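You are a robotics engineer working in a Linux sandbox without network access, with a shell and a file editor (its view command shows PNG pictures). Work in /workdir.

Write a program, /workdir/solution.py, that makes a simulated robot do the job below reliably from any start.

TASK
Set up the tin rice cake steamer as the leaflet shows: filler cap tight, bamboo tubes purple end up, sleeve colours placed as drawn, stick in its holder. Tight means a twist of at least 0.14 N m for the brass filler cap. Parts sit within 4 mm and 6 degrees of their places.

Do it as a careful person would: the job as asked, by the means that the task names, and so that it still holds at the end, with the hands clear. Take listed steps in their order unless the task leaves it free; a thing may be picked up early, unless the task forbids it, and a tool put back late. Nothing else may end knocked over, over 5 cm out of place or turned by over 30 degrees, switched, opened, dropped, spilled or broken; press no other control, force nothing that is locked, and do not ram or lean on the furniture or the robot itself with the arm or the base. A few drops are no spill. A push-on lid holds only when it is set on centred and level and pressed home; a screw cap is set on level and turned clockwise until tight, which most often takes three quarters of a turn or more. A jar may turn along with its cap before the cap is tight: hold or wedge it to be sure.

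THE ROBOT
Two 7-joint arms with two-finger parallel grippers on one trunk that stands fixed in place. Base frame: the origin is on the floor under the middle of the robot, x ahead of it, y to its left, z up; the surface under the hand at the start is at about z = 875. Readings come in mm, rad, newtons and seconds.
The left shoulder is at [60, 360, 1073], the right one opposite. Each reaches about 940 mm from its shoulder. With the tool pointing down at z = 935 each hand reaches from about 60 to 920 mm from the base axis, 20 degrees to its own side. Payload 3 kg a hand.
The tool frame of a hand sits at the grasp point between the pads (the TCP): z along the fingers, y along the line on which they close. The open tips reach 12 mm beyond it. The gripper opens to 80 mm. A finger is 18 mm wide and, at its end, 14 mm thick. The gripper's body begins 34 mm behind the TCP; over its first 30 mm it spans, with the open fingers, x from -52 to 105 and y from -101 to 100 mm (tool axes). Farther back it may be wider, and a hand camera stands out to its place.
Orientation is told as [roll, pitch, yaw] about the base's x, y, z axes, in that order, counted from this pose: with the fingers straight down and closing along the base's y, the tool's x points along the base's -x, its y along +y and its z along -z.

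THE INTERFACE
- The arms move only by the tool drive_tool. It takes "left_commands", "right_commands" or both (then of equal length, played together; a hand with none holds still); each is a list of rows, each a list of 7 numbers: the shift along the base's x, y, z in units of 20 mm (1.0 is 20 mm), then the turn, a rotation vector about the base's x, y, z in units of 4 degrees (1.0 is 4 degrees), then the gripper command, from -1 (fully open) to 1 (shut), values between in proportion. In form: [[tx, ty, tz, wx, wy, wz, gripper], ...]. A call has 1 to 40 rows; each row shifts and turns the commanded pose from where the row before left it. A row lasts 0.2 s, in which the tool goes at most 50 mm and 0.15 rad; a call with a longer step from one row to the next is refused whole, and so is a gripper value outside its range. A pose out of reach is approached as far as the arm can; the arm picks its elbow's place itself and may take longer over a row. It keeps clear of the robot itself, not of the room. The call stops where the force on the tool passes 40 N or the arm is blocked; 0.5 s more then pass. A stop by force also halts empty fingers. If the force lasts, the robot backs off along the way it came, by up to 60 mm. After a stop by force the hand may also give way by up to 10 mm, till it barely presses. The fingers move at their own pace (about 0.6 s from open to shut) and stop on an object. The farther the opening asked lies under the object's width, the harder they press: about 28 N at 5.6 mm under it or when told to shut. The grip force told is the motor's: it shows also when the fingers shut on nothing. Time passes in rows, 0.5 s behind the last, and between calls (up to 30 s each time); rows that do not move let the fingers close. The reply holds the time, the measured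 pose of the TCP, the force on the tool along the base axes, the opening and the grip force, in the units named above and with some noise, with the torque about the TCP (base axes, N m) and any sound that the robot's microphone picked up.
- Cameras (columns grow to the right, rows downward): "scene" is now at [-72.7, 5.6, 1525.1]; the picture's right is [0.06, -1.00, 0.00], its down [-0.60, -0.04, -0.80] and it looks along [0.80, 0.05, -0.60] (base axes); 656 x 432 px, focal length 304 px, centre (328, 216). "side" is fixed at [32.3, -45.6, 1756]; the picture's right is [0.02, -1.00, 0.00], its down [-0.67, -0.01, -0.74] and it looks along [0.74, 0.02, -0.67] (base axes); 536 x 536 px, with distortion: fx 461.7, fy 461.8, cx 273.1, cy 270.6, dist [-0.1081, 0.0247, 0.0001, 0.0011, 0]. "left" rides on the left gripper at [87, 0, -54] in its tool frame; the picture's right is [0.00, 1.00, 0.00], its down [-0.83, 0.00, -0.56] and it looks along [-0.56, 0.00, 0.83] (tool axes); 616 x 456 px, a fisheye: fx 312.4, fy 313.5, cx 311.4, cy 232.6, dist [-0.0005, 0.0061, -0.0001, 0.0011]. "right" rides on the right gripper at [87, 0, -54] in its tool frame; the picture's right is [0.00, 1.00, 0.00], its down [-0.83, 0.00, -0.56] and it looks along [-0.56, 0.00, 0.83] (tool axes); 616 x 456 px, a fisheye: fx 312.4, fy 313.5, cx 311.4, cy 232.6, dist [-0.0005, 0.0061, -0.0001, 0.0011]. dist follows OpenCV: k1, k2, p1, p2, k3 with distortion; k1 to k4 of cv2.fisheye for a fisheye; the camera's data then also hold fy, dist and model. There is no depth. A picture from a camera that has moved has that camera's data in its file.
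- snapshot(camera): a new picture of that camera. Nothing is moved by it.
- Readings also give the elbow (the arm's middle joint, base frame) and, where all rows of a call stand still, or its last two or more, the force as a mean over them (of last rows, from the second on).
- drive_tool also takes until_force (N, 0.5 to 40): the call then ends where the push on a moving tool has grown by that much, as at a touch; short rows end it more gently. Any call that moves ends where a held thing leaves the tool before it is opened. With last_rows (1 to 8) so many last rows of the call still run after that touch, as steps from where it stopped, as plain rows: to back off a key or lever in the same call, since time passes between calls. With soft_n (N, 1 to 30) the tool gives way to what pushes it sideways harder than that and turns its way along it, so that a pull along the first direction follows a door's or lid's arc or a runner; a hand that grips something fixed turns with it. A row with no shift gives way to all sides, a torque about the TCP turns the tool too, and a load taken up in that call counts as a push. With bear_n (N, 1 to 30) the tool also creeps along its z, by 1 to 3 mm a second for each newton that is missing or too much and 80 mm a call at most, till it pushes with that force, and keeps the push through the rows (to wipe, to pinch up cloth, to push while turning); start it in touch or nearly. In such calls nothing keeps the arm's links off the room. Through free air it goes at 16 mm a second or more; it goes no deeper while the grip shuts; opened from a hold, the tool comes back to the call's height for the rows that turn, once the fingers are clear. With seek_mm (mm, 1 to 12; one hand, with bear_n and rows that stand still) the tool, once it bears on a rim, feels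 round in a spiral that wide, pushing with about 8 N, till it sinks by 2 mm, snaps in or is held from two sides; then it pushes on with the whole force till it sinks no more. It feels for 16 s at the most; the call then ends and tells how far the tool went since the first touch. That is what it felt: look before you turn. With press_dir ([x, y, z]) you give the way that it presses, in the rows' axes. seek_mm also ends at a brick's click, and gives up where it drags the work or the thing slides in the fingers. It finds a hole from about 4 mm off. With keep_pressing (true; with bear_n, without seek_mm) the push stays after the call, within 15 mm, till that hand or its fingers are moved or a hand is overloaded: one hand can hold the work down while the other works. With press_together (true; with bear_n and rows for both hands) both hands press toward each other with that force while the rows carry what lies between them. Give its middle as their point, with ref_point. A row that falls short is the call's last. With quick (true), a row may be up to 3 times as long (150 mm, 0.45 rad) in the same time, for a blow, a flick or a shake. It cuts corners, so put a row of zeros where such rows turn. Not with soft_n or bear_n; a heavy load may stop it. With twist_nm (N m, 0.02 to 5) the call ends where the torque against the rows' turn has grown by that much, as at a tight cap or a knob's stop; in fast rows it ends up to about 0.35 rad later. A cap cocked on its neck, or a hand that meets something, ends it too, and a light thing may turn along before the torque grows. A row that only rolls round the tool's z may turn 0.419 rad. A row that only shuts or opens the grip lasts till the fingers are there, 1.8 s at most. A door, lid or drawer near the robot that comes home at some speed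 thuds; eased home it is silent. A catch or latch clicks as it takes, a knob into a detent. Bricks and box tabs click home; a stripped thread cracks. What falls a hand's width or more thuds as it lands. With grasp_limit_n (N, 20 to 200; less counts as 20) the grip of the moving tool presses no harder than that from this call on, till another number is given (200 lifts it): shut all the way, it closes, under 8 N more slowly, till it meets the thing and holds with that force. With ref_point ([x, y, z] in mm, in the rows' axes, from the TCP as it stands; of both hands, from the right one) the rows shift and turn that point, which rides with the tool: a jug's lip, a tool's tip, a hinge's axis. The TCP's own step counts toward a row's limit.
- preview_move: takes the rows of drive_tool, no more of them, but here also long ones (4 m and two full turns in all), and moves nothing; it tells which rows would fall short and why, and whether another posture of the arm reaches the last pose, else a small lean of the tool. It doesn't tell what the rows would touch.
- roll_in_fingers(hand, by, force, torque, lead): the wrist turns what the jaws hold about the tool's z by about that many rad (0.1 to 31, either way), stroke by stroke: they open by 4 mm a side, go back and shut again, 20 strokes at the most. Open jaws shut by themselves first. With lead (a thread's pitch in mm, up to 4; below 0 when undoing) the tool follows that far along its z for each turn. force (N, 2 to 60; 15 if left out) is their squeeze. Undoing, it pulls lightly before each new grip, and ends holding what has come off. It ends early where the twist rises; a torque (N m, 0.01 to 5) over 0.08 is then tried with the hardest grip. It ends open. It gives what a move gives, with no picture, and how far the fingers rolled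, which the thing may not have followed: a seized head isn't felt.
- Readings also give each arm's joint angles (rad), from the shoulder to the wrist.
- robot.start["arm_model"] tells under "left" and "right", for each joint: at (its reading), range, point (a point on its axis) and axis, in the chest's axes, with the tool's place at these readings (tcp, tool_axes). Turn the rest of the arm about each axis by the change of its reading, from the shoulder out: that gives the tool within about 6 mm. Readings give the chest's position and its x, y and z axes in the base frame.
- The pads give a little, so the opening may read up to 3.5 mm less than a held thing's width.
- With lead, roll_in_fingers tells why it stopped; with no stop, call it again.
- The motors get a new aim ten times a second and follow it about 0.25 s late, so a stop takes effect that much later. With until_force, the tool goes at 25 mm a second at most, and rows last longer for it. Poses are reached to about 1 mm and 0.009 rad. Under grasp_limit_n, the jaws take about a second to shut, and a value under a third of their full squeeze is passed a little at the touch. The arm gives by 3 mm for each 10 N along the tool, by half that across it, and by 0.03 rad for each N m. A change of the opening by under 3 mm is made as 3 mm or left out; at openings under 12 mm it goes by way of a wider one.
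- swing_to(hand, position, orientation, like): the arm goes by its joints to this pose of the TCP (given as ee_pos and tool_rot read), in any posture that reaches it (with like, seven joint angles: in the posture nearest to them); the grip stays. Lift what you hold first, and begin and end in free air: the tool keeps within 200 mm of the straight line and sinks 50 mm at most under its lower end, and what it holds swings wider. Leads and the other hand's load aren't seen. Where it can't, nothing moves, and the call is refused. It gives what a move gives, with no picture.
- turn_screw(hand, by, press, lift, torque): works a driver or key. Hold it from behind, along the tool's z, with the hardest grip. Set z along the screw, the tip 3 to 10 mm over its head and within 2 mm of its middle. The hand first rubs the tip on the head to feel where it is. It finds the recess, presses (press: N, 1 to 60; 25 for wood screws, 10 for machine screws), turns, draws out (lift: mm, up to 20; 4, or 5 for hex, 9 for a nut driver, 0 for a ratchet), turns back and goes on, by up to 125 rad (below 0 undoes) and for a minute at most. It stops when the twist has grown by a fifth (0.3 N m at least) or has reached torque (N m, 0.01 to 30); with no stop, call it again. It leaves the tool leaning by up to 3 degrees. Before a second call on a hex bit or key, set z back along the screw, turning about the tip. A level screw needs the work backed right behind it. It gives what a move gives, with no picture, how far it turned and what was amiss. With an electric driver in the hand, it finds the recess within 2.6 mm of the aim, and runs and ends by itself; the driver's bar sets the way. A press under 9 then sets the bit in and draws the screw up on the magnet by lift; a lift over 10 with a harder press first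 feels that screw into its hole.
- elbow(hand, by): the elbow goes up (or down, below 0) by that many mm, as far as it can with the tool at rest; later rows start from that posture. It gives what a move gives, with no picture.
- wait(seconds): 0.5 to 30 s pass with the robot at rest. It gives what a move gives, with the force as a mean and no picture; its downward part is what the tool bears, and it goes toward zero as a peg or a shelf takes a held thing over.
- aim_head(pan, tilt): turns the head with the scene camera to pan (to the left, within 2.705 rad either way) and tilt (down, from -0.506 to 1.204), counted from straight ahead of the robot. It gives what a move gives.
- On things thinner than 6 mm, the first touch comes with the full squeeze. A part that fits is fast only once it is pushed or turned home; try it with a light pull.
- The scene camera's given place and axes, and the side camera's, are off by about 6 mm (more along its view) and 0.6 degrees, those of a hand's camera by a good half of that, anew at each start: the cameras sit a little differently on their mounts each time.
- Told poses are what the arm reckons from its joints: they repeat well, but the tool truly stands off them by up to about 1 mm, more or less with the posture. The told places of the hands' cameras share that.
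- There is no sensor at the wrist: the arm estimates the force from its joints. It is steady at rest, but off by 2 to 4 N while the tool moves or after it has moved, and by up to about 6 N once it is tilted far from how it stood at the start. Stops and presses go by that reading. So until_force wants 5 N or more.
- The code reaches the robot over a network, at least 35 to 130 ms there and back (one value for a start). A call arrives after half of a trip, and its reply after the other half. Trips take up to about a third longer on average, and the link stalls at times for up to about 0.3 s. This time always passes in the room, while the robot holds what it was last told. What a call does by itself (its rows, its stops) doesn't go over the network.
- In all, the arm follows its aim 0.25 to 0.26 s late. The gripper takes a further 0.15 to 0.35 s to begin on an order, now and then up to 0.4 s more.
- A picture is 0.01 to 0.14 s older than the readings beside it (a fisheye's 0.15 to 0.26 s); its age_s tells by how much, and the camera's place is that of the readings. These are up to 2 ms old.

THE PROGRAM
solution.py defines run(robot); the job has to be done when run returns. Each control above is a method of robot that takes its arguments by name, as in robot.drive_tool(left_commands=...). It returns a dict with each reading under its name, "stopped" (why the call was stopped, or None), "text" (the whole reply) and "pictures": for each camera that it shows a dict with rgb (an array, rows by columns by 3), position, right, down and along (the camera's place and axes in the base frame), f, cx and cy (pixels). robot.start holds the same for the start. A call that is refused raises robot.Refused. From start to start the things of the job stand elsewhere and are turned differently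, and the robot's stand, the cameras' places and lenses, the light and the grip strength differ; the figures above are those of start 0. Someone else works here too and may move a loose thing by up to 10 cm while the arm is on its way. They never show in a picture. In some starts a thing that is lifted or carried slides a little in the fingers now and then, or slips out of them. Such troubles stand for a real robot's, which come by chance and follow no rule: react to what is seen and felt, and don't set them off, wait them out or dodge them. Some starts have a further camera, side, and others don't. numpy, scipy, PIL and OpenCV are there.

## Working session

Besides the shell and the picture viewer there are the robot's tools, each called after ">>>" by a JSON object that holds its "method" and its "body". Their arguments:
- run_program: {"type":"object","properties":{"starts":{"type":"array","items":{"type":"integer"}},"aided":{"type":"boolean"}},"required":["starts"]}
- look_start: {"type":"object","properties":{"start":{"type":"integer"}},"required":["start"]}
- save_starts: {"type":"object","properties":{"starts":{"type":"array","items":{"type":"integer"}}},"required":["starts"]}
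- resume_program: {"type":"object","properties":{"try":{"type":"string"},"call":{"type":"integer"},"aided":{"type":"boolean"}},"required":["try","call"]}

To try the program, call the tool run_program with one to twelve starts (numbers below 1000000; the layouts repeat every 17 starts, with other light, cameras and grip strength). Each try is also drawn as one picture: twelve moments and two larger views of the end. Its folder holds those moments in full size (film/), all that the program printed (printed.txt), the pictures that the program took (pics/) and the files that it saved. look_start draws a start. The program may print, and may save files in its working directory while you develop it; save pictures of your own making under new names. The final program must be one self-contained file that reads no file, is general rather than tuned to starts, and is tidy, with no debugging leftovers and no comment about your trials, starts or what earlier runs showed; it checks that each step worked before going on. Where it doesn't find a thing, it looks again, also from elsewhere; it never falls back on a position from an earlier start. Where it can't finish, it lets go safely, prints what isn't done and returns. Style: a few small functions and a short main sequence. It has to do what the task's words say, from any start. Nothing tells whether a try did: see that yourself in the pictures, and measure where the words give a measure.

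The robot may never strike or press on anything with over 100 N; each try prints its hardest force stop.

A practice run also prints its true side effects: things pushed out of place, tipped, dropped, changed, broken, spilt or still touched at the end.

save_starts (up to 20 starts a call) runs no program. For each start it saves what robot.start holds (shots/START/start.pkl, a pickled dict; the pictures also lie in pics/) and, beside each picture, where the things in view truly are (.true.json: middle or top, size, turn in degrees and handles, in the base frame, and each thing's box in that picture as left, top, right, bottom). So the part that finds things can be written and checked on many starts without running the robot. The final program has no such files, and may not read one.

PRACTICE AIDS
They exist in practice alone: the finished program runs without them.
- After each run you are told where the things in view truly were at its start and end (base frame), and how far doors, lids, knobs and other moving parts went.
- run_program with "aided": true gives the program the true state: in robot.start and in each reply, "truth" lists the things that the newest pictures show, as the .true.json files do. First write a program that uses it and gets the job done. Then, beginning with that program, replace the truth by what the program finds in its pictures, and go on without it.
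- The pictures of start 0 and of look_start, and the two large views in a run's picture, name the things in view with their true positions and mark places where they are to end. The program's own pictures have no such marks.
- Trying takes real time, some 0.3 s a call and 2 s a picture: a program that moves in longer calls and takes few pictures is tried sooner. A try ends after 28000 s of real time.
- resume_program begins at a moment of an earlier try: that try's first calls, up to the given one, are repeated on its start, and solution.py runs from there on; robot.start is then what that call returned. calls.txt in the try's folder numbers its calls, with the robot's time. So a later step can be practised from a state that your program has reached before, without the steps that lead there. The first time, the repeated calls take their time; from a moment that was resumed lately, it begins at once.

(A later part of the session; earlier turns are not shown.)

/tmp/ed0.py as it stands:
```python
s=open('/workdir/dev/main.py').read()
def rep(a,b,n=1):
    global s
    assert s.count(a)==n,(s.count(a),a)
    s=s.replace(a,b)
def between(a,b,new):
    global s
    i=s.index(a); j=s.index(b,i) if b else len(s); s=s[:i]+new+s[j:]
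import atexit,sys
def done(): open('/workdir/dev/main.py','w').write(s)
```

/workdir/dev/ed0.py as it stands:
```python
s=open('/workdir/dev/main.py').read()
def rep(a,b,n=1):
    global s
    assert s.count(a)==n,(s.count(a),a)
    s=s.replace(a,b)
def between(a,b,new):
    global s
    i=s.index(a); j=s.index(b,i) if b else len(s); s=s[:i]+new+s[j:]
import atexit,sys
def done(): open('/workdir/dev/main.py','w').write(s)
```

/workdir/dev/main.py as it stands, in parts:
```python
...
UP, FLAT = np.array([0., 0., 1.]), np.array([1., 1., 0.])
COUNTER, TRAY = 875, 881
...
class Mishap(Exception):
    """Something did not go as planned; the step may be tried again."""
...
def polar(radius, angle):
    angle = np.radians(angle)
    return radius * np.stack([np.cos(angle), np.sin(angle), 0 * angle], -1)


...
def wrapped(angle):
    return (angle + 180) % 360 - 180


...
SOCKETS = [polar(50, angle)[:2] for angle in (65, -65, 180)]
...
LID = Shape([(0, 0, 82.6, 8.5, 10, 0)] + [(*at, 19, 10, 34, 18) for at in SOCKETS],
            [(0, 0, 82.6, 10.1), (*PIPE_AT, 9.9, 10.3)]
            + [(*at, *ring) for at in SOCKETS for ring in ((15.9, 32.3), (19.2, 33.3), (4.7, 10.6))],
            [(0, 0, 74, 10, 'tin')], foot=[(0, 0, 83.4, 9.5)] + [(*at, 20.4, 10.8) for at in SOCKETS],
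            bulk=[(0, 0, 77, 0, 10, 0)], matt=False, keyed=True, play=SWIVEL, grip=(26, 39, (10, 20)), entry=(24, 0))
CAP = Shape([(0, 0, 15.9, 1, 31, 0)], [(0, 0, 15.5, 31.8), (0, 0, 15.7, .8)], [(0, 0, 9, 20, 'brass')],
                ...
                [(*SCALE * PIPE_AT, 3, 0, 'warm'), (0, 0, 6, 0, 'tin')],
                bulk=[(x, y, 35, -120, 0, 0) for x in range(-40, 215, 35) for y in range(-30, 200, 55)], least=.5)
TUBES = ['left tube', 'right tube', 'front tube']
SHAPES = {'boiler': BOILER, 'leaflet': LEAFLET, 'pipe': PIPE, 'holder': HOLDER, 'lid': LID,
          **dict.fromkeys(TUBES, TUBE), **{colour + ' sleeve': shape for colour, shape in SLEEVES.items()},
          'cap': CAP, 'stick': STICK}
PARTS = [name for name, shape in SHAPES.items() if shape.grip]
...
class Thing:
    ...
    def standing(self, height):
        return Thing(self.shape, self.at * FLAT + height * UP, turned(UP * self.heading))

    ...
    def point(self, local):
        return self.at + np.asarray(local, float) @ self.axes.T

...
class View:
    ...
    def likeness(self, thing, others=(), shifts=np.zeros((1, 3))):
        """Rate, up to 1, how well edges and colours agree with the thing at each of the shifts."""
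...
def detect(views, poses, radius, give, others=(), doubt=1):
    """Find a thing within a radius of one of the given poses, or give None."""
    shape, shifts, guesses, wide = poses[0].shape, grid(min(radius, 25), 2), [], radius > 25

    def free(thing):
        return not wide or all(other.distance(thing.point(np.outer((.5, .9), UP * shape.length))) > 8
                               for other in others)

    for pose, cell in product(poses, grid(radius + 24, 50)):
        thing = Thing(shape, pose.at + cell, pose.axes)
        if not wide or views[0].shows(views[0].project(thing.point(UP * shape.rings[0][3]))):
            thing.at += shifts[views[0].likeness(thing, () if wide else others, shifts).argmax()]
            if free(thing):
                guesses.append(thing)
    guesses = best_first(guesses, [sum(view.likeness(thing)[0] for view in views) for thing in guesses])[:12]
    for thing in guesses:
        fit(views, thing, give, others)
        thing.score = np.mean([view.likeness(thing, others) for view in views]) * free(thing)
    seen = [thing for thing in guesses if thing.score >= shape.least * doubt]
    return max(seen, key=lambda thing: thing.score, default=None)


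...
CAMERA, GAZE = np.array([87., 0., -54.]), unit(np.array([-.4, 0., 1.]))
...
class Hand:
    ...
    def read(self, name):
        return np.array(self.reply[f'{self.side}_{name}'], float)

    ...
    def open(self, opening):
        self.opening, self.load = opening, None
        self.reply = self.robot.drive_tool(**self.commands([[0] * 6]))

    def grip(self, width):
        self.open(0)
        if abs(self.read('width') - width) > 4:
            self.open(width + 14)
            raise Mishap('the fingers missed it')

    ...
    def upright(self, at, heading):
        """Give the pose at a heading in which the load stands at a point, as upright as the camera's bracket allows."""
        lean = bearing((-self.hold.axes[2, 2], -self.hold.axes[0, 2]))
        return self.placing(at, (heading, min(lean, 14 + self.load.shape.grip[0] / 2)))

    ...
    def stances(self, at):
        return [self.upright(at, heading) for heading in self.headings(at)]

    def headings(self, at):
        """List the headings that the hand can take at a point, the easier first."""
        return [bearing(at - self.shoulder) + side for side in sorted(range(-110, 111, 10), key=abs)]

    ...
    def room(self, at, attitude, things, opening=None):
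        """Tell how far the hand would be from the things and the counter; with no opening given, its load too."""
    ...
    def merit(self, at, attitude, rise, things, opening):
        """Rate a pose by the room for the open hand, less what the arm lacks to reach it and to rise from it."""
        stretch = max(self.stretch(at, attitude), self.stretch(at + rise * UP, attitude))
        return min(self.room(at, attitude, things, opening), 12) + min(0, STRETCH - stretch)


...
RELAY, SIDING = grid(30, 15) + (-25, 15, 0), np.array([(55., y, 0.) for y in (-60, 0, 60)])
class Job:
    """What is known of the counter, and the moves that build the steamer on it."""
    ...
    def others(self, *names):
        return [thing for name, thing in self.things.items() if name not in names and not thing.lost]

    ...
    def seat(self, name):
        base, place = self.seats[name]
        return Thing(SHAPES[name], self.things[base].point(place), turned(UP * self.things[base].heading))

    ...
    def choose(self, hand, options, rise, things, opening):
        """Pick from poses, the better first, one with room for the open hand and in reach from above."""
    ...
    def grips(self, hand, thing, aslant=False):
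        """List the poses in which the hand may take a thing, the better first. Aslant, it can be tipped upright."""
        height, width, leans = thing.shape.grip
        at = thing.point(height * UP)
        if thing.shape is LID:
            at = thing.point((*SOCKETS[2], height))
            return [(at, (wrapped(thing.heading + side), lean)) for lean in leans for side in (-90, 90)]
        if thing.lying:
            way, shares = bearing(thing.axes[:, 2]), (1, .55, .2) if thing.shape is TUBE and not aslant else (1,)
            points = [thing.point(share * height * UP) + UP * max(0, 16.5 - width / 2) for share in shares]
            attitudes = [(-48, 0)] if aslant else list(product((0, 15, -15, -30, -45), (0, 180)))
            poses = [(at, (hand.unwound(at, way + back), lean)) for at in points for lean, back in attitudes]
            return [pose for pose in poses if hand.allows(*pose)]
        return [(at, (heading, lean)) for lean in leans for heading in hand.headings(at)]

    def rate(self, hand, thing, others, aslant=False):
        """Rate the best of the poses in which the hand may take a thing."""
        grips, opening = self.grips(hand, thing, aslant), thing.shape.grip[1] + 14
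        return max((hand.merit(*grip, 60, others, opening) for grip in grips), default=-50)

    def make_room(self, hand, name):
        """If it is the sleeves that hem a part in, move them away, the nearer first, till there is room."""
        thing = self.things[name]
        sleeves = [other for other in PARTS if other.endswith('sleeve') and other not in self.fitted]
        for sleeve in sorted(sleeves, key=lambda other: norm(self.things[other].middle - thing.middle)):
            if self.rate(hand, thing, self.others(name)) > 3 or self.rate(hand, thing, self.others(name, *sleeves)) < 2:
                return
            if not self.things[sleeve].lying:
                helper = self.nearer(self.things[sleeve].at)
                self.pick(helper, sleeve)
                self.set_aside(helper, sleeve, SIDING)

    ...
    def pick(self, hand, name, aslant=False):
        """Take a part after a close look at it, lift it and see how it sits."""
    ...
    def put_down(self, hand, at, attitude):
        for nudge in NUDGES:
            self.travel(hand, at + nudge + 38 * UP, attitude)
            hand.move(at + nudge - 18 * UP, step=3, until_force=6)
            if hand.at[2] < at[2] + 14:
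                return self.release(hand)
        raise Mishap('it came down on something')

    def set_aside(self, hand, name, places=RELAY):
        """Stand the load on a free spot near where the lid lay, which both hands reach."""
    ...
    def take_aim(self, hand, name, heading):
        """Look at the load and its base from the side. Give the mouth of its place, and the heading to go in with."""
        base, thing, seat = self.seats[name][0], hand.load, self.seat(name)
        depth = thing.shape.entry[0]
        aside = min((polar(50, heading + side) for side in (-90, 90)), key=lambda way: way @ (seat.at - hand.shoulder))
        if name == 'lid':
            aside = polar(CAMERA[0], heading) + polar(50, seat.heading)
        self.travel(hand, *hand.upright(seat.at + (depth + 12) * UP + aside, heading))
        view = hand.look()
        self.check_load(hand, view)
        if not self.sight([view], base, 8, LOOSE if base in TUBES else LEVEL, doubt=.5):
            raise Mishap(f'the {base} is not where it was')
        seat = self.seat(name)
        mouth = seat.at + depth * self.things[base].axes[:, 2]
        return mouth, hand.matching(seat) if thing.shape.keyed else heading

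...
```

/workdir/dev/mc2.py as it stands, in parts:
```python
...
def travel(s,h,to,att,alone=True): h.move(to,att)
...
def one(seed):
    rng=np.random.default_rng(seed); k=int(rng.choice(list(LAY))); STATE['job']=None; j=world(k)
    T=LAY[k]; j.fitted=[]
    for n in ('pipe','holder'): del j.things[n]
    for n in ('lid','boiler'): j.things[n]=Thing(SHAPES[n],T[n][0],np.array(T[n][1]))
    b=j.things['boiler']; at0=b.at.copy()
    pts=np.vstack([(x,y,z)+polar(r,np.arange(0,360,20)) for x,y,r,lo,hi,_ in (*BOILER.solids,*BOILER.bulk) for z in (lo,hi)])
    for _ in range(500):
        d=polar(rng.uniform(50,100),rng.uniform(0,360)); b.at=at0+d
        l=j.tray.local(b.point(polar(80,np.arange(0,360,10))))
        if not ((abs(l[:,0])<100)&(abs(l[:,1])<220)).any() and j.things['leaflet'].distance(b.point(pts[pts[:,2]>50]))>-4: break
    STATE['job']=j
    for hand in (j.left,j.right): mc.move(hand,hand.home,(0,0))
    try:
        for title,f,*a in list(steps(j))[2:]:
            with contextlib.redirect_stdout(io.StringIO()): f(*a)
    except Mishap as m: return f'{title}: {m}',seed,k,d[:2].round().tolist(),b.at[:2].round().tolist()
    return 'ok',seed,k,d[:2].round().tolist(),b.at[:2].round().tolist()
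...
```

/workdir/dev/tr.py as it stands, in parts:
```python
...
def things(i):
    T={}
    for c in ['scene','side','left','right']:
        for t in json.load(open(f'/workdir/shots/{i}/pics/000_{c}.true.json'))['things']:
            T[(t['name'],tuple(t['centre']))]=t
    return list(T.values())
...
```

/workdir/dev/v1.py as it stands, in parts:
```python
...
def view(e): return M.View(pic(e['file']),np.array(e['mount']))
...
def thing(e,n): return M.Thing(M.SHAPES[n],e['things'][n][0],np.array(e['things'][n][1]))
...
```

View /tmp/v.png

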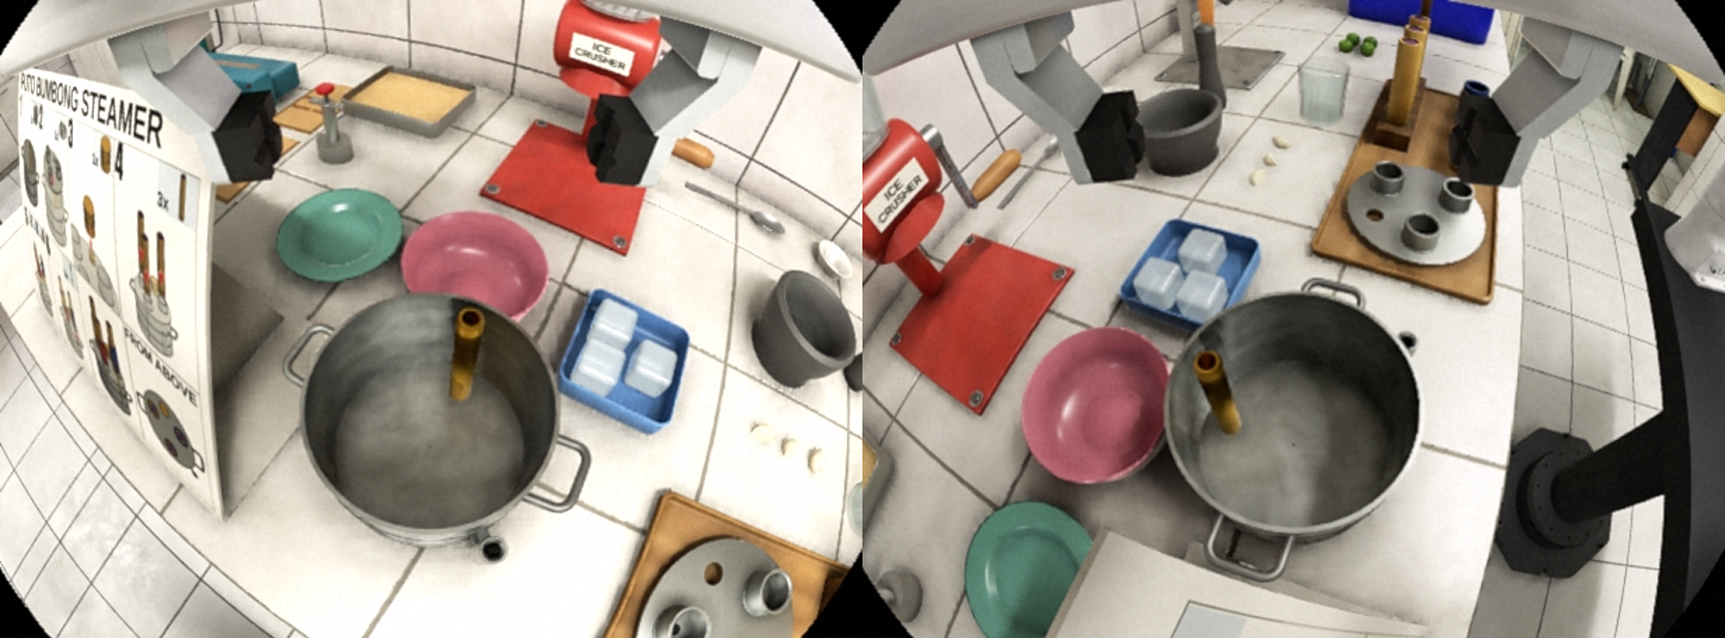

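```bash
cd /workdir; dev/py - <<'EOF'
exec(open('/workdir/dev/ed0.py').read())
rep("bulk=[(x, y, 35, -120, 0, 0) for x in range(-40, 215, 35) for y in range(-30, 200, 55)]","bulk=[(x, y, 35, -30, 0, 0) for x in range(-35, 230, 26) for y in range(-26, 200, 55)]")
rep("grip=(26, 39, (10, 20)), entry=(24, 0))","grip=(26, 39, (10, 20, 0, -10)),\n            entry=(24, 0))")
rep('''            at = thing.point((*SOCKETS[2], height))
            return [(at, (wrapped(thing.heading + side), lean)) for lean in leans for side in (-90, 90)]
''','''            pairs = [[(lid.point((*SOCKETS[2], height)), (lid.heading - 90, lean)) for lid in (thing, self.seat('lid'))]
                     for lean in leans]
            return [here for here, there in pairs if self.leaflet_room(hand, there) > 2]
''')
rep('''    def make_room(self, hand, name):''','''    def leaflet_room(self, hand, pose):
        return min(hand.room(*pose, [self.things['leaflet']], 52), 8)

    def make_room(self, hand, name):''')
rep('''        aside = min((polar(50, heading + side) for side in (-90, 90)), key=lambda way: way @ (seat.at - hand.shoulder))
        if name == 'lid':
            aside = polar(CAMERA[0], heading) + polar(50, seat.heading)
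        self.travel(hand, *hand.upright(seat.at + (depth + 12) * UP + aside, heading))
''','''        asides = sorted(polar(50, heading + np.array([-90, 90])), key=lambda way: way @ (seat.at - hand.shoulder))
        if name == 'lid':
            asides = [polar(CAMERA[0], heading) + polar(50, seat.heading)]
        poses = [hand.upright(seat.at + (depth + 12) * UP + aside, heading) for aside in asides]
        self.travel(hand, *max(poses, key=lambda pose: self.leaflet_room(hand, pose)))
''')
done()
EOF
dev/build; awk 'length>120' dev/main.py; sed -i 's/distance(b.point(pts\[pts\[:,2\]>50\]))>-4: break/local(b.point(pts))[:,1].max()<-59+14: break/' dev/mc2.py; time dev/py dev/mc2.py 160
```

```text
1052 dev/main.py
ok 138 [(0, (61, 16), 744), (1, (33, -63), 696), (3, (20, -59), 682), (2, (25, -60), 708), (4, (75, -11), 772), (5, (-90, -9), 611), (7, (94, 3), 765), (8, (-64, 26), 633), (9, (-51, -39), 689), (10, (29, -53), 691)]
tighten the cap: REACH tighten left 6 [(6, (69, -5), 809), (16, (59, 40), 797), (36, (55, -43), 791), (38, (-12, -61), 750), (76, (76, 41), 813), (129, (49, -37), 787)]
put on the cap: REACH take_aim left 3 [(13, (56, 29), 745), (26, (56, 25), 739), (103, (25, 56), 763)]
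put on the cap: HIT release left 3 [(20, (44, 31), 732), (88, (26, 50), 689), (156, (41, 29), 712)]
tighten the cap: HIT screw_down left 4 [(25, (10, 49), 673), (46, (-8, 53), 655), (70, (19, 70), 687), (92, (-32, 43), 709)]
put on the lid: REACH take_aim left 3 [(40, (79, -30), 817), (116, (90, -25), 852), (121, (29, -58), 791)]
put in the stick: there is no room for the right hand 1 [(80, (50, 12), 738)]
put on the lid: there is no room for the left hand 1 [(113, (35, 45), 797)]
put on the cap: there is no room for the left hand 1 [(141, (100, 1), 836)]
real	7m11.718s
user	11m55.221s
sys	2m19.566s
```

```bash
cd /workdir; dev/py - <<'EOF'
exec(open('/workdir/dev/ed0.py').read())
rep("bulk=[(x, y, 35, -30, 0, 0) for x in range(-35, 230, 26)","bulk=[(x, y, 35, -90, 0, 0) for x in range(-35, 230, 26)")
between('''            pairs = [[(lid.point(''','''        if thing.lying:
            way, shares''','''            pairs = [[(lid.point((*SOCKETS[2], height)), (wrapped(lid.heading + side), lean))
                      for lid in (thing, self.seat('lid'))] for lean in leans for side in (-90, 90)]
            return [here for here, there in pairs if hand.room(*there, [self.things['leaflet']], width + 12) > 2]
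''')
between('''    def leaflet_room(self''','''    def make_room(''','')
rep('''        self.travel(hand, *max(poses, key=lambda pose: self.leaflet_room(hand, pose)))
''','''        self.travel(hand, *max(poses, key=lambda pose: hand.merit(*pose, 0, [self.things['leaflet']], 40)))
''')
rep('''        at = thing.point(height * UP)
        if thing.shape is LID:''','''        if thing.shape is LID:''')
rep('''        return [(at, (heading, lean)) for lean in leans for heading in hand.headings(at)]''','''        at = thing.point(height * UP)
        return [(at, (heading, lean)) for lean in leans for heading in hand.headings(at)]''')
done()
EOF
dev/build; awk 'length>120' dev/main.py; cat runs/047_start84/calls.txt | sed -n 55,70p; time dev/py dev/mc2.py 120
```

```text
1049 dev/main.py
55 102.0 s drive_tool
56 102.2 s snapshot
57 106.9 s wait
58 107.7 s drive_tool
59 108.6 s drive_tool
60 110.9 s drive_tool
61 111.7 s drive_tool
62 111.8 s snapshot
63 116.2 s drive_tool
64 117.0 s drive_tool
65 117.2 s snapshot
66 121.0 s drive_tool
67 123.4 s drive_tool
68 124.3 s drive_tool
69 124.4 s snapshot
70 127.5 s drive_tool
ok 103 [(0, (61, 16), 744), (1, (33, -63), 696), (2, (25, -60), 708), (3, (20, -59), 682), (4, (75, -11), 772), (5, (-90, -9), 611), (7, (94, 3), 765), (8, (-64, 26), 633), (9, (-51, -39), 689), (10, (29, -53), 691)]
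tighten the cap: REACH tighten left 5 [(6, (69, -5), 809), (16, (59, 40), 797), (36, (55, -43), 791), (38, (-12, -61), 750), (76, (76, 41), 813)]
tighten the cap: HIT screw_down left 8 [(13, (56, 29), 745), (20, (44, 31), 732), (25, (10, 49), 673), (46, (-8, 53), 655), (70, (19, 70), 687), (88, (26, 50), 689), (92, (-32, 43), 709), (103, (25, 56), 763)]
put on the lid: REACH take_aim left 2 [(40, (79, -30), 817), (116, (90, -25), 852)]
put in the stick: there is no room for the right hand 1 [(80, (50, 12), 738)]
put on the lid: there is no room for the left hand 1 [(113, (35, 45), 797)]
real	5m26.323s
user	8m59.832s
sys	1m47.511s
```

>>> {"method": "run_program", "body": {"starts": [84], "aided": true}}

```text
start 84: the program ran to its end; ended at 1019 s after 568 calls; force stops 0; side effects: none; picture: runs/048_start84/film.png
truly, at the start (base frame, mm): tin steamer boiler middle [703.0, 236.0, 935.0], turned -87.0 degrees; tin nozzle lid middle [690.0, -12.0, 898.0], turned -55.0 degrees; bamboo tube middle [745.0, -163.0, 956.0], turned -90.0 degrees; cloth grip sleeve middle [642.0, -199.0, 916.0], turned -90.0 degrees; bamboo tube middle [745.0, -219.0, 956.0], turned -90.0 degrees; cloth grip sleeve middle [642.0, -263.0, 916.0], turned -90.0 degrees; bamboo tube middle [745.0, -275.0, 956.0], turned -90.0 degrees; cloth grip sleeve middle [642.0, -135.0, 916.0], turned -90.0 degrees; push stick middle [743.0, -321.0, 969.0], turned -90.0 degrees; brass filler cap middle [645.0, -317.0, 897.0], turned -90.0 degrees; steamer parts tray middle [690.0, -130.0, 892.0], turned -90.0 degrees
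truly, at the end (base frame, mm): tin steamer boiler middle [705.0, 234.0, 935.0], turned -88.0 degrees; tin nozzle lid middle [706.0, 234.0, 990.0], turned -88.0 degrees; bamboo tube middle [725.0, 280.0, 1058.0], turned 39.0 degrees; cloth grip sleeve middle [656.0, 232.0, 1042.0], turned -63.0 degrees; bamboo tube middle [728.0, 190.0, 1058.0], turned 35.0 degrees; cloth grip sleeve middle [729.0, 190.0, 1042.0], turned -82.0 degrees; bamboo tube middle [655.0, 233.0, 1058.0], turned 22.0 degrees; cloth grip sleeve middle [725.0, 279.0, 1042.0], turned -59.0 degrees; push stick middle [647.0, 160.0, 987.0], turned -52.0 degrees; brass filler cap middle [760.0, 236.0, 1000.0], turned 159.0 degrees; steamer leaflet middle [691.0, 600.0, 1008.0], turned -92.0 degrees; steamer parts tray middle [690.0, -130.0, 892.0], turned -90.0 degrees
truly, parts that move: bowl cabinet left drawer slides from 0 (shut) to 328 (open) mm: 0 at the start, 0 to 0 on the way, 0 at the end; ice crusher lid turns from 0 (shut) to 110 (open) degrees: -0 at the start, -0 to -0 on the way, -0 at the end; bowl cabinet right drawer slides from 0 (shut) to 328 (open) mm: 0 at the start, 0 to 0 on the way, 0 at the end
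['put on the lid: it slipped out of the fingers', 'put in the right tube: it slipped out of the fingers', 'The steamer is set up.'] The steamer is set up.
```

>>> {"method": "resume_program", "body": {"try": "047_start84", "call": 66, "aided": true}}

```text
start 84: the program ran to its end; ended at 1186 s after 592 calls; force stops 0; side effects: none; picture: runs/049_start84/film.png
truly, at the start (base frame, mm): tin steamer boiler middle [703.0, 236.0, 935.0], turned -87.0 degrees; tin nozzle lid middle [690.0, -12.0, 898.0], turned -55.0 degrees; bamboo tube middle [745.0, -163.0, 956.0], turned -90.0 degrees; cloth grip sleeve middle [642.0, -199.0, 916.0], turned -90.0 degrees; bamboo tube middle [745.0, -219.0, 956.0], turned -90.0 degrees; cloth grip sleeve middle [642.0, -263.0, 916.0], turned -90.0 degrees; bamboo tube middle [745.0, -275.0, 956.0], turned -90.0 degrees; cloth grip sleeve middle [642.0, -135.0, 916.0], turned -90.0 degrees; push stick middle [743.0, -321.0, 969.0], turned -90.0 degrees; brass filler cap middle [645.0, -317.0, 897.0], turned -90.0 degrees; steamer parts tray middle [690.0, -130.0, 892.0], turned -90.0 degrees
truly, at the end (base frame, mm): tin steamer boiler middle [736.0, 286.0, 935.0], turned -88.0 degrees; tin nozzle lid middle [736.0, 285.0, 990.0], turned -87.0 degrees; bamboo tube middle [756.0, 331.0, 1058.0], turned 64.0 degrees; cloth grip sleeve middle [686.0, 283.0, 1042.0], turned -53.0 degrees; bamboo tube middle [760.0, 240.0, 1058.0], turned 30.0 degrees; cloth grip sleeve middle [759.0, 240.0, 1042.0], turned -65.0 degrees; bamboo tube middle [687.0, 283.0, 1058.0], turned 27.0 degrees; cloth grip sleeve middle [756.0, 331.0, 1042.0], turned 82.0 degrees; push stick middle [679.0, 211.0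, 987.0], turned -51.0 degrees; brass filler cap middle [791.0, 288.0, 1000.0], turned 3.0 degrees; steamer leaflet middle [691.0, 600.0, 1008.0], turned -92.0 degrees; steamer parts tray middle [690.0, -130.0, 892.0], turned -90.0 degrees
truly, parts that move: bowl cabinet left drawer slides from 0 (shut) to 328 (open) mm: 0 at the start, 0 to 0 on the way, 0 at the end; ice crusher lid turns from 0 (shut) to 110 (open) degrees: -0 at the start, -0 to -0 on the way, -0 at the end; bowl cabinet right drawer slides from 0 (shut) to 328 (open) mm: 0 at the start, 0 to 0 on the way, 0 at the end
['put on the lid: it slipped out of the fingers', 'put on the cap: it slipped out of the fingers', 'put in the yellow sleeve: it is not in its place', 'put in the red sleeve: it slipped out of the fingers', 'The steamer is set up.'] The steamer is set up.
```

```bash
cd /workdir; grep -n "CHOOSE\|MISHAP\|^put\|STEP\|PREVIEW\|TORQUE\|LOAD lid" runs/049_start84/out.txt | cut -c1-170 | head -90; grep -n -B45 -A30 "yellow sleeve: it is not" runs/049_start84/out.txt | grep -v "SEE stick" | cut -c1-200
```

```text
1:STEP find the parts 121.0 cpu 0
36:STEP read the leaflet 193.9 cpu 25
40:STEP put on the lid 202.7 cpu 25
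64:   PREVIEW left [650.4 -40.4 907.9] [124.6   0. ] (row 9: joint 7 at its end (1 is at the shoulder); short by 23.0 mm and 0.105 rad; another posture of the arm 
65:   PREVIEW left [650.4 -40.4 907.9] [124.6 -10. ] (row 9: joint 7 at its end (1 is at the shoulder); short by 12.0 mm and 0.052 rad; another posture of the arm 
66:   PREVIEW left [650.4 -40.4 907.9] [124.6  10. ] (row 9: joint 7 at its end (1 is at the shoulder); short by 31.0 mm and 0.14 rad; another posture of the arm r
67:   CHOOSE left [650.4 -40.4 907.9] [-55.4 -10. ] room 11.4 stretch 670
73:put on the lid: it slipped out of the fingers
96:   PREVIEW left [646.3 -41.1 906.5] [124.5  10. ] (row 9: joint 7 at its end (1 is at the shoulder); short by 31.0 mm and 0.14 rad; another posture of the arm r
97:   PREVIEW left [646.3 -41.1 906.5] [124.5   0. ] (row 9: joint 7 at its end (1 is at the shoulder); short by 22.0 mm and 0.087 rad; another posture of the arm 
98:   CHOOSE left [646.3 -41.1 906.5] [-55.5 -10. ] room 13.5 stretch 667
102:   LOAD lid #24 left 0.68 tcp in thing [  0.4 -49.4  26.7] tilt 0.1 w 38.9 ERR [ 0.7 -0.8  0.7] tt 0 dyaw -0.3
103:   CHOOSE left [686.  283.5 999.8] [-88.  -10.1] room 5.9 stretch 575
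104:   LOAD lid #25 left 0.64 tcp in thing [ -0.1 -49.4  26.3] tilt 0.2 w 38.9 ERR [ 0.4 -1.1  0.3] tt 0 dyaw 0.0
112:STEP put on the cap 314.6 cpu 31
129:   CHOOSE right [ 644.6 -316.   907.9] [64.3 24. ] room 11.6 stretch 467
132:put on the cap: it slipped out of the fingers
152:   CHOOSE right [ 643.2 -318.4  907.8] [64.1 24. ] room 14.3 stretch 466
156:   CHOOSE right [667.8   4.  908.2] [30.9 23.8] room 15.3 stretch 546
158:   CHOOSE left [665.8   3.2 908. ] [-30.5  12. ] room 17.9 stretch 579
162:   CHOOSE left [ 790.2  289.  1016.1] [94.4 12. ] room 13.0 stretch 675
170:STEP tighten the cap 437.5 cpu 38
180:   TORQUE 0.16 [-76.5  12.2]
181:   TORQUE 0.17 [43. 12.]
186:STEP put in the left tube 613.8 cpu 39
202:   CHOOSE right [ 745.3 -163.6 1013.6] [-54.  20.] room 17.4 stretch 632
206:   CHOOSE right [ 664.5    1.7 1013.6] [30.9 20.1] room 69.3 stretch 572
208:   CHOOSE left [ 665.5    2.3 1013. ] [-30.6  20. ] room 72.1 stretch 574
211:   CHOOSE left [ 754.7  330.7 1115.7] [37.6 20.5] room 13.0 stretch 610
221:STEP put in the right tube 689.2 cpu 43
236:   CHOOSE right [ 744.6 -219.5 1013.6] [-48.4  20. ] room 14.0 stretch 607
239:   CHOOSE right [ 664.7    1.1 1013.1] [30.9 20.4] room 68.7 stretch 571
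241:   CHOOSE left [ 665.3    3.9 1013. ] [-30.5  20. ] room 70.9 stretch 573
244:   CHOOSE left [ 758.9  241.2 1115.3] [10.3 20.3] room 15.5 stretch 610
254:STEP put in the front tube 760.7 cpu 46
268:   CHOOSE right [ 744.2 -275.4 1013.4] [-63.  20.] room 13.7 stretch 610
271:   CHOOSE right [ 665.     1.9 1013.2] [30.9 20.3] room 69.2 stretch 572
273:   CHOOSE left [ 665.9    3.4 1013. ] [-30.5  20. ] room 70.4 stretch 574
276:   CHOOSE left [ 685.7  283.2 1114.5] [-7.  20.3] room 25.4 stretch 534
286:STEP put in the yellow sleeve 829.4 cpu 49
299:   CHOOSE right [ 642.6 -134.5  946. ] [-48.8  20. ] room 14.8 stretch 530
303:   CHOOSE right [667.6   1.5 945. ] [30.9 20.1] room 55.6 stretch 560
306:   CHOOSE left [665.6   3.1 945. ] [-30.5  20. ] room 55.6 stretch 558
309:   CHOOSE left [ 756.1  331.1 1108.4] [67.6 19.8] room 6.3 stretch 670
317:put in the yellow sleeve: it is not in its place
325:STEP put in the blue sleeve 929.2 cpu 54
337:   CHOOSE right [ 641.5 -262.3  945.4] [109.5  20. ] room 11.8 stretch 535
340:   CHOOSE right [664.6   5.1 944.9] [30.9 20.4] room 55.5 stretch 558
342:   CHOOSE left [665.8   2.1 945. ] [-30.6  20. ] room 55.6 stretch 558
346:   CHOOSE left [ 758.1  242.3 1108.7] [70.3 20.2] room 11.8 stretch 692
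354:STEP put in the red sleeve 1009.2 cpu 57
365:   CHOOSE right [ 641.9 -198.6  946.1] [15.5 20. ] room 53.1 stretch 461
368:   CHOOSE right [666.1   3.5 945. ] [30.9 19.7] room 55.7 stretch 561
370:   CHOOSE left [666.4   2.4 945. ] [-30.5  20. ] room 55.6 stretch 559
373:put in the red sleeve: it slipped out of the fingers
387:   CHOOSE left [660.    1.4 945. ] [-30.9  20. ] room 55.6 stretch 554
390:   CHOOSE left [ 686.8  282.2 1109.5] [-7.  19.8] room 21.5 stretch 566
398:STEP put in the stick 1132.9 cpu 64
408:   CHOOSE right [ 741.4 -321.5 1039.2] [ 3.2 28. ] room 110.9 stretch 534
419:   CHOOSE right [ 679.3  209.  1057.3] [42.6 27.7] room 25.2 stretch 696
272-   STOP right put_down [ 665.4    2.3 1012.8] to [665.    1.9 995.2] [30.9 20.3] F [-1.7 -0.9  0.9] w 29.6 stopped in row 16 (right hand): the force on  
273-   CHOOSE left [ 665.9    3.4 1013. ] [-30.5  20. ] room 70.4 stretch 574
274-   SEE tube #65 left r14 0.68 by sight [667.4   3.1 881.2] d[ 1.5 -0.3  0.2] tilt 0.1 ERR [0.2 0.  0.2] tt 0 0.0s
275-   LOAD tube #66 left 0.73 tcp in thing [ -0.7   1.6 131.5] tilt 0.6 w 29.2 ERR [ 1.  -0.2  0.7] tt 0
276-   CHOOSE left [ 685.7  283.2 1114.5] [-7.  20.3] room 25.4 stretch 534
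277-   LOAD tube #67 left 0.38 tcp in thing [  0.2   1.5 130.3] tilt 0.3 w 29.2 ERR [ 0.3 -0.7  3.2] tt 0
278-   SEE lid #67 left r8 0.53 by sight [736.6 285.1 973. ] d[0.2 0.4 0. ] tilt 0.0 ERR [0.6 0.1 0. ] tt 0 dyaw -0.4 0.0s
279-   SEE lid #67 left r8 0.44 by sight [737.7 285.6 973. ] d[ 1.4  0.9 -0. ] tilt 0.0 ERR [ 1.7  0.6 -0. ] tt 0 dyaw -3.1 0.0s
280-   SEE lid #67 left r8 0.38 by sight [736.5 289.3 973. ] d[0.2 4.6 0. ] tilt 0.0 ERR [0.5 4.3 0. ] tt 0 dyaw 4.4 0.0s
281-   STOP left insert [ 687.4  282.7 1115.2] to [ 687.   283.7 1104.4] [-7.5 20.1] F [-1.5  2.3 -1.2] w 29.2 stopped in row 13 (left hand): the force on t 
282-   SEE rim #68 left r12 0.62 by sight [736.7 285.1 973.1] d[ 0.1 -0.   0.1] tilt 0.0  0.1s
283-   SEE rim #68 left r12 0.62 by sight [736.7 285.1 973.1] d[ 0.1 -0.   0.1] tilt 0.0  0.1s
284-   SEE rim #68 left r12 0.60 by sight [736.1 284.4 973.1] d[-0.5 -0.7  0.1] tilt 0.0  0.1s
285-   SEE tube #68 left r10 0.72 by sight [687.3 282.5 983.3] d[ 0.6 -1.5  0.3] tilt 0.0 ERR [ 0.4 -0.5  0.3] tt 0 0.0s
286-STEP put in the yellow sleeve 829.4 cpu 49
287-   SEE sleeve #70 right r8 0.69 by sight [ 641.7 -198.8  882.1] d[-0.2 -0.4  0. ] tilt 0.2 ERR [-0.3  0.1  1.1] tt 0 0.0s
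288-   SEE sleeve #70 right r8 0.82 by sight [ 642.  -262.6  881.4] d[ 0.5 -0.4 -0. ] tilt 0.1 ERR [-0.   0.3  0.4] tt 0 0.0s
289-   SEE sleeve #70 right r8 0.62 by sight [ 643.  -134.8  882. ] d[ 0.3 -0.4  0. ] tilt 0.2 ERR [0.9 0.1 1. ] tt 0 0.0s
299-   CHOOSE right [ 642.6 -134.5  946. ] [-48.8  20. ] room 14.8 stretch 530
300-   SEE sleeve #71 right r14 0.70 by sight [ 642.3 -134.2  881.1] d[-0.4  0.1 -0.8] tilt 0.3 ERR [0.1 0.7 0.1] tt 0 0.0s
301-   SHORT right pick [ 641.2 -135.2  981.6] to [ 642.  -134.4  980.1] [-48.6  20.3] F [-1.5  0.6 -1.5] w 53.6  [-0.054, 0.328, 0.534, 1.95, -0.653, 0.922, 1.702]
302-   LOAD sleeve #72 right 0.65 tcp in thing [ 1.  -0.7 64. ] tilt 1.1 w 39.6 ERR [-0.7  0.1  0.2] tt 1
303-   CHOOSE right [667.6   1.5 945. ] [30.9 20.1] room 55.6 stretch 560
304-   STOP right put_down [667.4   2.  944.9] to [667.6   1.5 927. ] [31.2 20.1] F [-1.5  0.2 -0.6] w 39.6 stopped in row 15 (right hand): the force on  
305-   POSTURE right [-0.817, -0.407, 0.637] [-0.002, -0.314, -0.038] [ 520.1 -380.4 1210.3] [-0.2 -0.1]
306-   CHOOSE left [665.6   3.1 945. ] [-30.5  20. ] room 55.6 stretch 558
307-   SEE sleeve #73 left r14 0.72 by sight [667.7   3.3 881.4] d[2.1 0.2 0.4] tilt 0.2 ERR [0.7 0.2 0.4] tt 0 0.0s
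308-   LOAD sleeve #74 left 0.66 tcp in thing [-0.1  0.8 63.4] tilt 0.2 w 40.0 ERR [ 0.5 -0.6  1. ] tt 0
309-   CHOOSE left [ 756.1  331.1 1108.4] [67.6 19.8] room 6.3 stretch 670
310-   LOAD sleeve #75 left 0.65 tcp in thing [-0.   1.1 63.7] tilt 0.4 w 39.2 ERR [ 0.9 -0.1  0.7] tt 0
311-   SEE tube #75 left r8 0.70 by sight [756.9 331.8 983. ] d[0.1 0.9 0. ] tilt 0.2 ERR [0.8 0.5 0. ] tt 0 0.0s
312-   SHORT left insert [ 756.2  331.1 1107. ] to [ 756.   331.5 1108.7] [67.3 19.4] F [-2.9  0.2 -2. ] w 39.2  [-0.113, 0.408, 0.291, 1.471, -0.471, 1.227, 1.477]
313-   SEE rim #76 left r12 0.63 by sight [736.7 284.8 973.3] d[ 0.  -0.3  0.3] tilt 0.0  0.1s
314-   SEE rim #76 left r12 0.61 by sight [736.5 285.3 973.1] d[-0.2  0.2  0.1] tilt 0.0  0.1s
315-   SEE rim #76 left r12 0.64 by sight [737.  284.7 973.3] d[ 0.3 -0.4  0.3] tilt 0.0  0.1s
316-   SEE sleeve #76 left r10 0.30 by sight [ 763.1  335.1 1006.6] d[ 6.8  4.3 -0.4] tilt 0.3 ERR [ 7.1  3.9 -0.4] tt 0 0.0s
317:put in the yellow sleeve: it is not in its place
318-   SEE rim #78 left r12 0.64 by sight [736.7 284.7 973.4] d[-0.  -0.1  0.4] tilt 0.0  0.1s
319-   SEE rim #78 left r12 0.62 by sight [736.6 285.1 973.2] d[-0.2  0.3  0.2] tilt 0.0  0.1s
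320-   SEE rim #78 left r12 0.61 by sight [737.1 285.2 973.1] d[0.4 0.4 0.1] tilt 0.0  0.1s
321-   SEE rim #80 left r12 0.64 by sight [736.8 284.6 973.3] d[ 0.1 -0.   0.3] tilt 0.0  0.1s
322-   SEE rim #80 left r12 0.61 by sight [736.4 285.1 973.1] d[-0.3  0.5  0.1] tilt 0.0  0.1s
323-   SEE rim #80 left r12 0.54 by sight [736.3 285.1 973. ] d[-0.3  0.4  0. ] tilt 0.0  0.1s
324-   SEE sleeve #80 left r10 0.49 by sight [ 756.4  330.7 1006.9] d[ 0.1  0.  -0.1] tilt 0.2 ERR [ 0.5 -0.3 -0.1] tt 0 0.1s
325-STEP put in the blue sleeve 929.2 cpu 54
326-   SEE sleeve #82 right r8 0.71 by sight [ 642.4 -198.6  882.1] d[ 0.6 -0.1  0. ] tilt 0.2 ERR [0.4 0.3 1.1] tt 0 0.0s
327-   SEE sleeve #82 right r8 0.81 by sight [ 642.1 -262.1  881.4] d[ 0.6 -0.   0. ] tilt 0.1 ERR [0.1 0.8 0.4] tt 0 0.0s
337-   CHOOSE right [ 641.5 -262.3  945.4] [109.5  20. ] room 11.8 stretch 535
338-   SEE sleeve #83 right r14 0.80 by sight [ 642.7 -262.9  880.8] d[ 1.2 -0.8 -0.6] tilt 0.1 ERR [ 0.8  0.1 -0.2] tt 0 0.0s
339-   LOAD sleeve #84 right 0.67 tcp in thing [ 0.3  2.4 63.9] tilt 0.5 w 40.0 ERR [ 1.4 -0.5 -0.1] tt 1
340-   CHOOSE right [664.6   5.1 944.9] [30.9 20.4] room 55.5 stretch 558
341-   STOP right put_down [664.6   5.1 944.5] to [664.6   5.1 926.9] [30.7 20.3] F [-1.3 -1.1  0.9] w 40.0 stopped in row 15 (right hand): the force on  
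342-   CHOOSE left [665.8   2.1 945. ] [-30.6  20. ] room 55.6 stretch 558
343-   SEE sleeve #85 left r14 0.83 by sight [664.8   4.4 881.2] d[-1.   2.3  0.2] tilt 0.2 ERR [0.8 0.3 0.2] tt 0 0.0s
344-   SHORT left pick [663.8   5.5 981.2] to [664.8   4.2 980.2] [-30.7  20.2] F [-1.5  2.4 -2.4] w 54.0  [0.003, 0.476, 0.571, 1.854, -0.45, 0.562, 0.284]
345-   LOAD sleeve #86 left 0.70 tcp in thing [ 1.6  1.8 63.7] tilt 0.2 w 39.2 ERR [ 0.5 -0.6  0.5] tt 0
346-   CHOOSE left [ 758.1  242.3 1108.7] [70.3 20.2] room 11.8 stretch 692
347-   LOAD sleeve #87 left 0.67 tcp in thing [ 4.2  1.  63.2] tilt 0.2 w 39.2 ERR [ 0.6 -1.   0.4] tt 0
```

```bash
cd /workdir; dev/py - <<'EOF'
exec(open('/workdir/dev/ed0.py').read())
rep('''            thing.at += shifts[views[0].likeness(thing, () if wide else others, shifts).argmax()]
''','''            lookers, hiding = (views[:1], ()) if wide else (views, others)
            thing.at += shifts[sum(view.likeness(thing, hiding, shifts) for view in lookers).argmax()]
''')
done()
EOF
cat > dev/x_gap.py <<'EOF'


# ---- dev: put the cap between sleeves and rack before it is fetched
_fetch2 = Job.fetch
_gap = dict(done=False)
def fetch(self, name):
    if name == 'cap' and not _gap['done']:
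        _gap['done'] = True; hand = self.right
        sl = sorted((n for n in PARTS if n.endswith('sleeve')), key=lambda n: self.things[n].at[1])[:2]
        was = {n: self.things[n].at.copy() for n in sl}
        def put(n, at):
            self.pick(hand, n)
            self.put_down(hand, *self.choose(hand, hand.stances(at), 50, self.others(n), SHAPES[n].grip[1] + 12)); self.things[n] = self.things[n].standing(TRAY)
        for n in sl: self.pick(hand, n); self.set_aside(hand, n, SIDING)
        t = self.things['front tube'].at; s = was[sl[0]]
        put('cap', (s + (44, 14 + 4 * (int(abs(self.robot.start['left_ee_pos'][0])) % 5), 0)) * FLAT + TRAY * UP)
        for n in sl[::-1]: put(n, was[n] * FLAT + TRAY * UP)
        print('  GAP', self.things['cap'].at, self.rate(hand, self.things['cap'], self.others('cap')))
        raise Mishap('hemmed in on purpose')
    return _fetch2(self, name)
Job.fetch = fetch
EOF
cat dev/main.py dev/tail.py dev/x_gap.py > solution.py; dev/py -c "import solution"
```

```text
(no output)
```

>>> {"method": "run_program", "body": {"starts": [84,85], "aided": true}}

```text
start 84: the program ran to its end; ended at 973 s after 540 calls; force stops 0; side effects: none; picture: runs/050_start84/film.png
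truly, at the start (base frame, mm): tin steamer boiler middle [703.0, 236.0, 935.0], turned -87.0 degrees; tin nozzle lid middle [690.0, -12.0, 898.0], turned -55.0 degrees; bamboo tube middle [745.0, -163.0, 956.0], turned -90.0 degrees; cloth grip sleeve middle [642.0, -199.0, 916.0], turned -90.0 degrees; bamboo tube middle [745.0, -219.0, 956.0], turned -90.0 degrees; cloth grip sleeve middle [642.0, -263.0, 916.0], turned -90.0 degrees; bamboo tube middle [745.0, -275.0, 956.0], turned -90.0 degrees; cloth grip sleeve middle [642.0, -135.0, 916.0], turned -90.0 degrees; push stick middle [743.0, -321.0, 969.0], turned -90.0 degrees; brass filler cap middle [645.0, -317.0, 897.0], turned -90.0 degrees; steamer parts tray middle [690.0, -130.0, 892.0], turned -90.0 degrees
truly, at the end (base frame, mm): tin steamer boiler middle [704.0, 234.0, 935.0], turned -89.0 degrees; tin nozzle lid middle [705.0, 234.0, 990.0], turned -89.0 degrees; bamboo tube middle [726.0, 279.0, 1058.0], turned 38.0 degrees; cloth grip sleeve middle [655.0, 234.0, 1042.0], turned -147.0 degrees; bamboo tube middle [726.0, 189.0, 1058.0], turned 25.0 degrees; cloth grip sleeve middle [726.0, 189.0, 1042.0], turned -39.0 degrees; bamboo tube middle [655.0, 233.0, 1058.0], turned 22.0 degrees; cloth grip sleeve middle [726.0, 279.0, 1042.0], turned -121.0 degrees; push stick middle [643.0, 160.0, 986.0], turned -52.0 degrees; brass filler cap middle [759.0, 235.0, 1000.0], turned -138.0 degrees; steamer leaflet middle [691.0, 600.0, 1008.0], turned -92.0 degrees; steamer parts tray middle [690.0, -130.0, 892.0], turned -90.0 degrees
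truly, parts that move: bowl cabinet left drawer slides from 0 (shut) to 328 (open) mm: 0 at the start, 0 to 0 on the way, 0 at the end; ice crusher lid turns from 0 (shut) to 110 (open) degrees: -0 at the start, -0 to -0 on the way, -0 at the end; bowl cabinet right drawer slides from 0 (shut) to 328 (open) mm: 0 at the start, 0 to 0 on the way, 0 at the end
['put on the cap: there is no room for the right hand', 'The steamer is set up.'] The steamer is set up.

start 85: the program ran to its end; ended at 1131 s after 668 calls; force stops 0; side effects: none; picture: runs/050_start85/film.png
truly, at the start (base frame, mm): tin steamer boiler middle [735.0, 253.0, 935.0], turned -95.0 degrees; tin nozzle lid middle [743.0, -6.0, 898.0], turned -53.0 degrees; bamboo tube middle [803.0, -155.0, 956.0], turned -88.0 degrees; cloth grip sleeve middle [701.0, -194.0, 916.0], turned -88.0 degrees; bamboo tube middle [805.0, -211.0, 956.0], turned -88.0 degrees; cloth grip sleeve middle [703.0, -258.0, 916.0], turned -88.0 degrees; bamboo tube middle [807.0, -267.0, 956.0], turned -88.0 degrees; cloth grip sleeve middle [699.0, -130.0, 916.0], turned -88.0 degrees; push stick middle [807.0, -313.0, 969.0], turned -88.0 degrees; brass filler cap middle [708.0, -312.0, 897.0], turned -88.0 degrees; steamer parts tray middle [747.0, -124.0, 892.0], turned -88.0 degrees; ice block middle [911.0, 188.0, 896.0], turned -180.0 degrees
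truly, at the end (base frame, mm): tin steamer boiler middle [735.0, 251.0, 935.0], turned -97.0 degrees; tin nozzle lid middle [734.0, 251.0, 990.0], turned -97.0 degrees; bamboo tube middle [760.0, 295.0, 1058.0], turned 6.0 degrees; cloth grip sleeve middle [684.0, 256.0, 1042.0], turned -83.0 degrees; bamboo tube middle [749.0, 204.0, 1058.0], turned 15.0 degrees; cloth grip sleeve middle [750.0, 205.0, 1042.0], turned -39.0 degrees; bamboo tube middle [684.0, 257.0, 1058.0], turned 23.0 degrees; cloth grip sleeve middle [760.0, 294.0, 1042.0], turned 146.0 degrees; push stick middle [665.0, 185.0, 986.0], turned -50.0 degrees; brass filler cap middle [790.0, 245.0, 1000.0], turned -179.0 degrees; steamer leaflet middle [733.0, 616.0, 1008.0], turned -90.0 degrees
truly, parts that move: bowl cabinet left drawer slides from 0 (shut) to 328 (open) mm: 0 at the start, 0 to 0 on the way, 0 at the end; bowl cabinet right drawer slides from 0 (shut) to 328 (open) mm: 0 at the start, 0 to 0 on the way, 0 at the end; ice crusher lid turns from 0 (shut) to 110 (open) degrees: -0 at the start, -0 to -0 on the way, -0 at the end
['put on the cap: hemmed in on purpose', 'put in the left tube: it slipped out of the fingers', 'The steamer is set up.'] The steamer is set up.
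```

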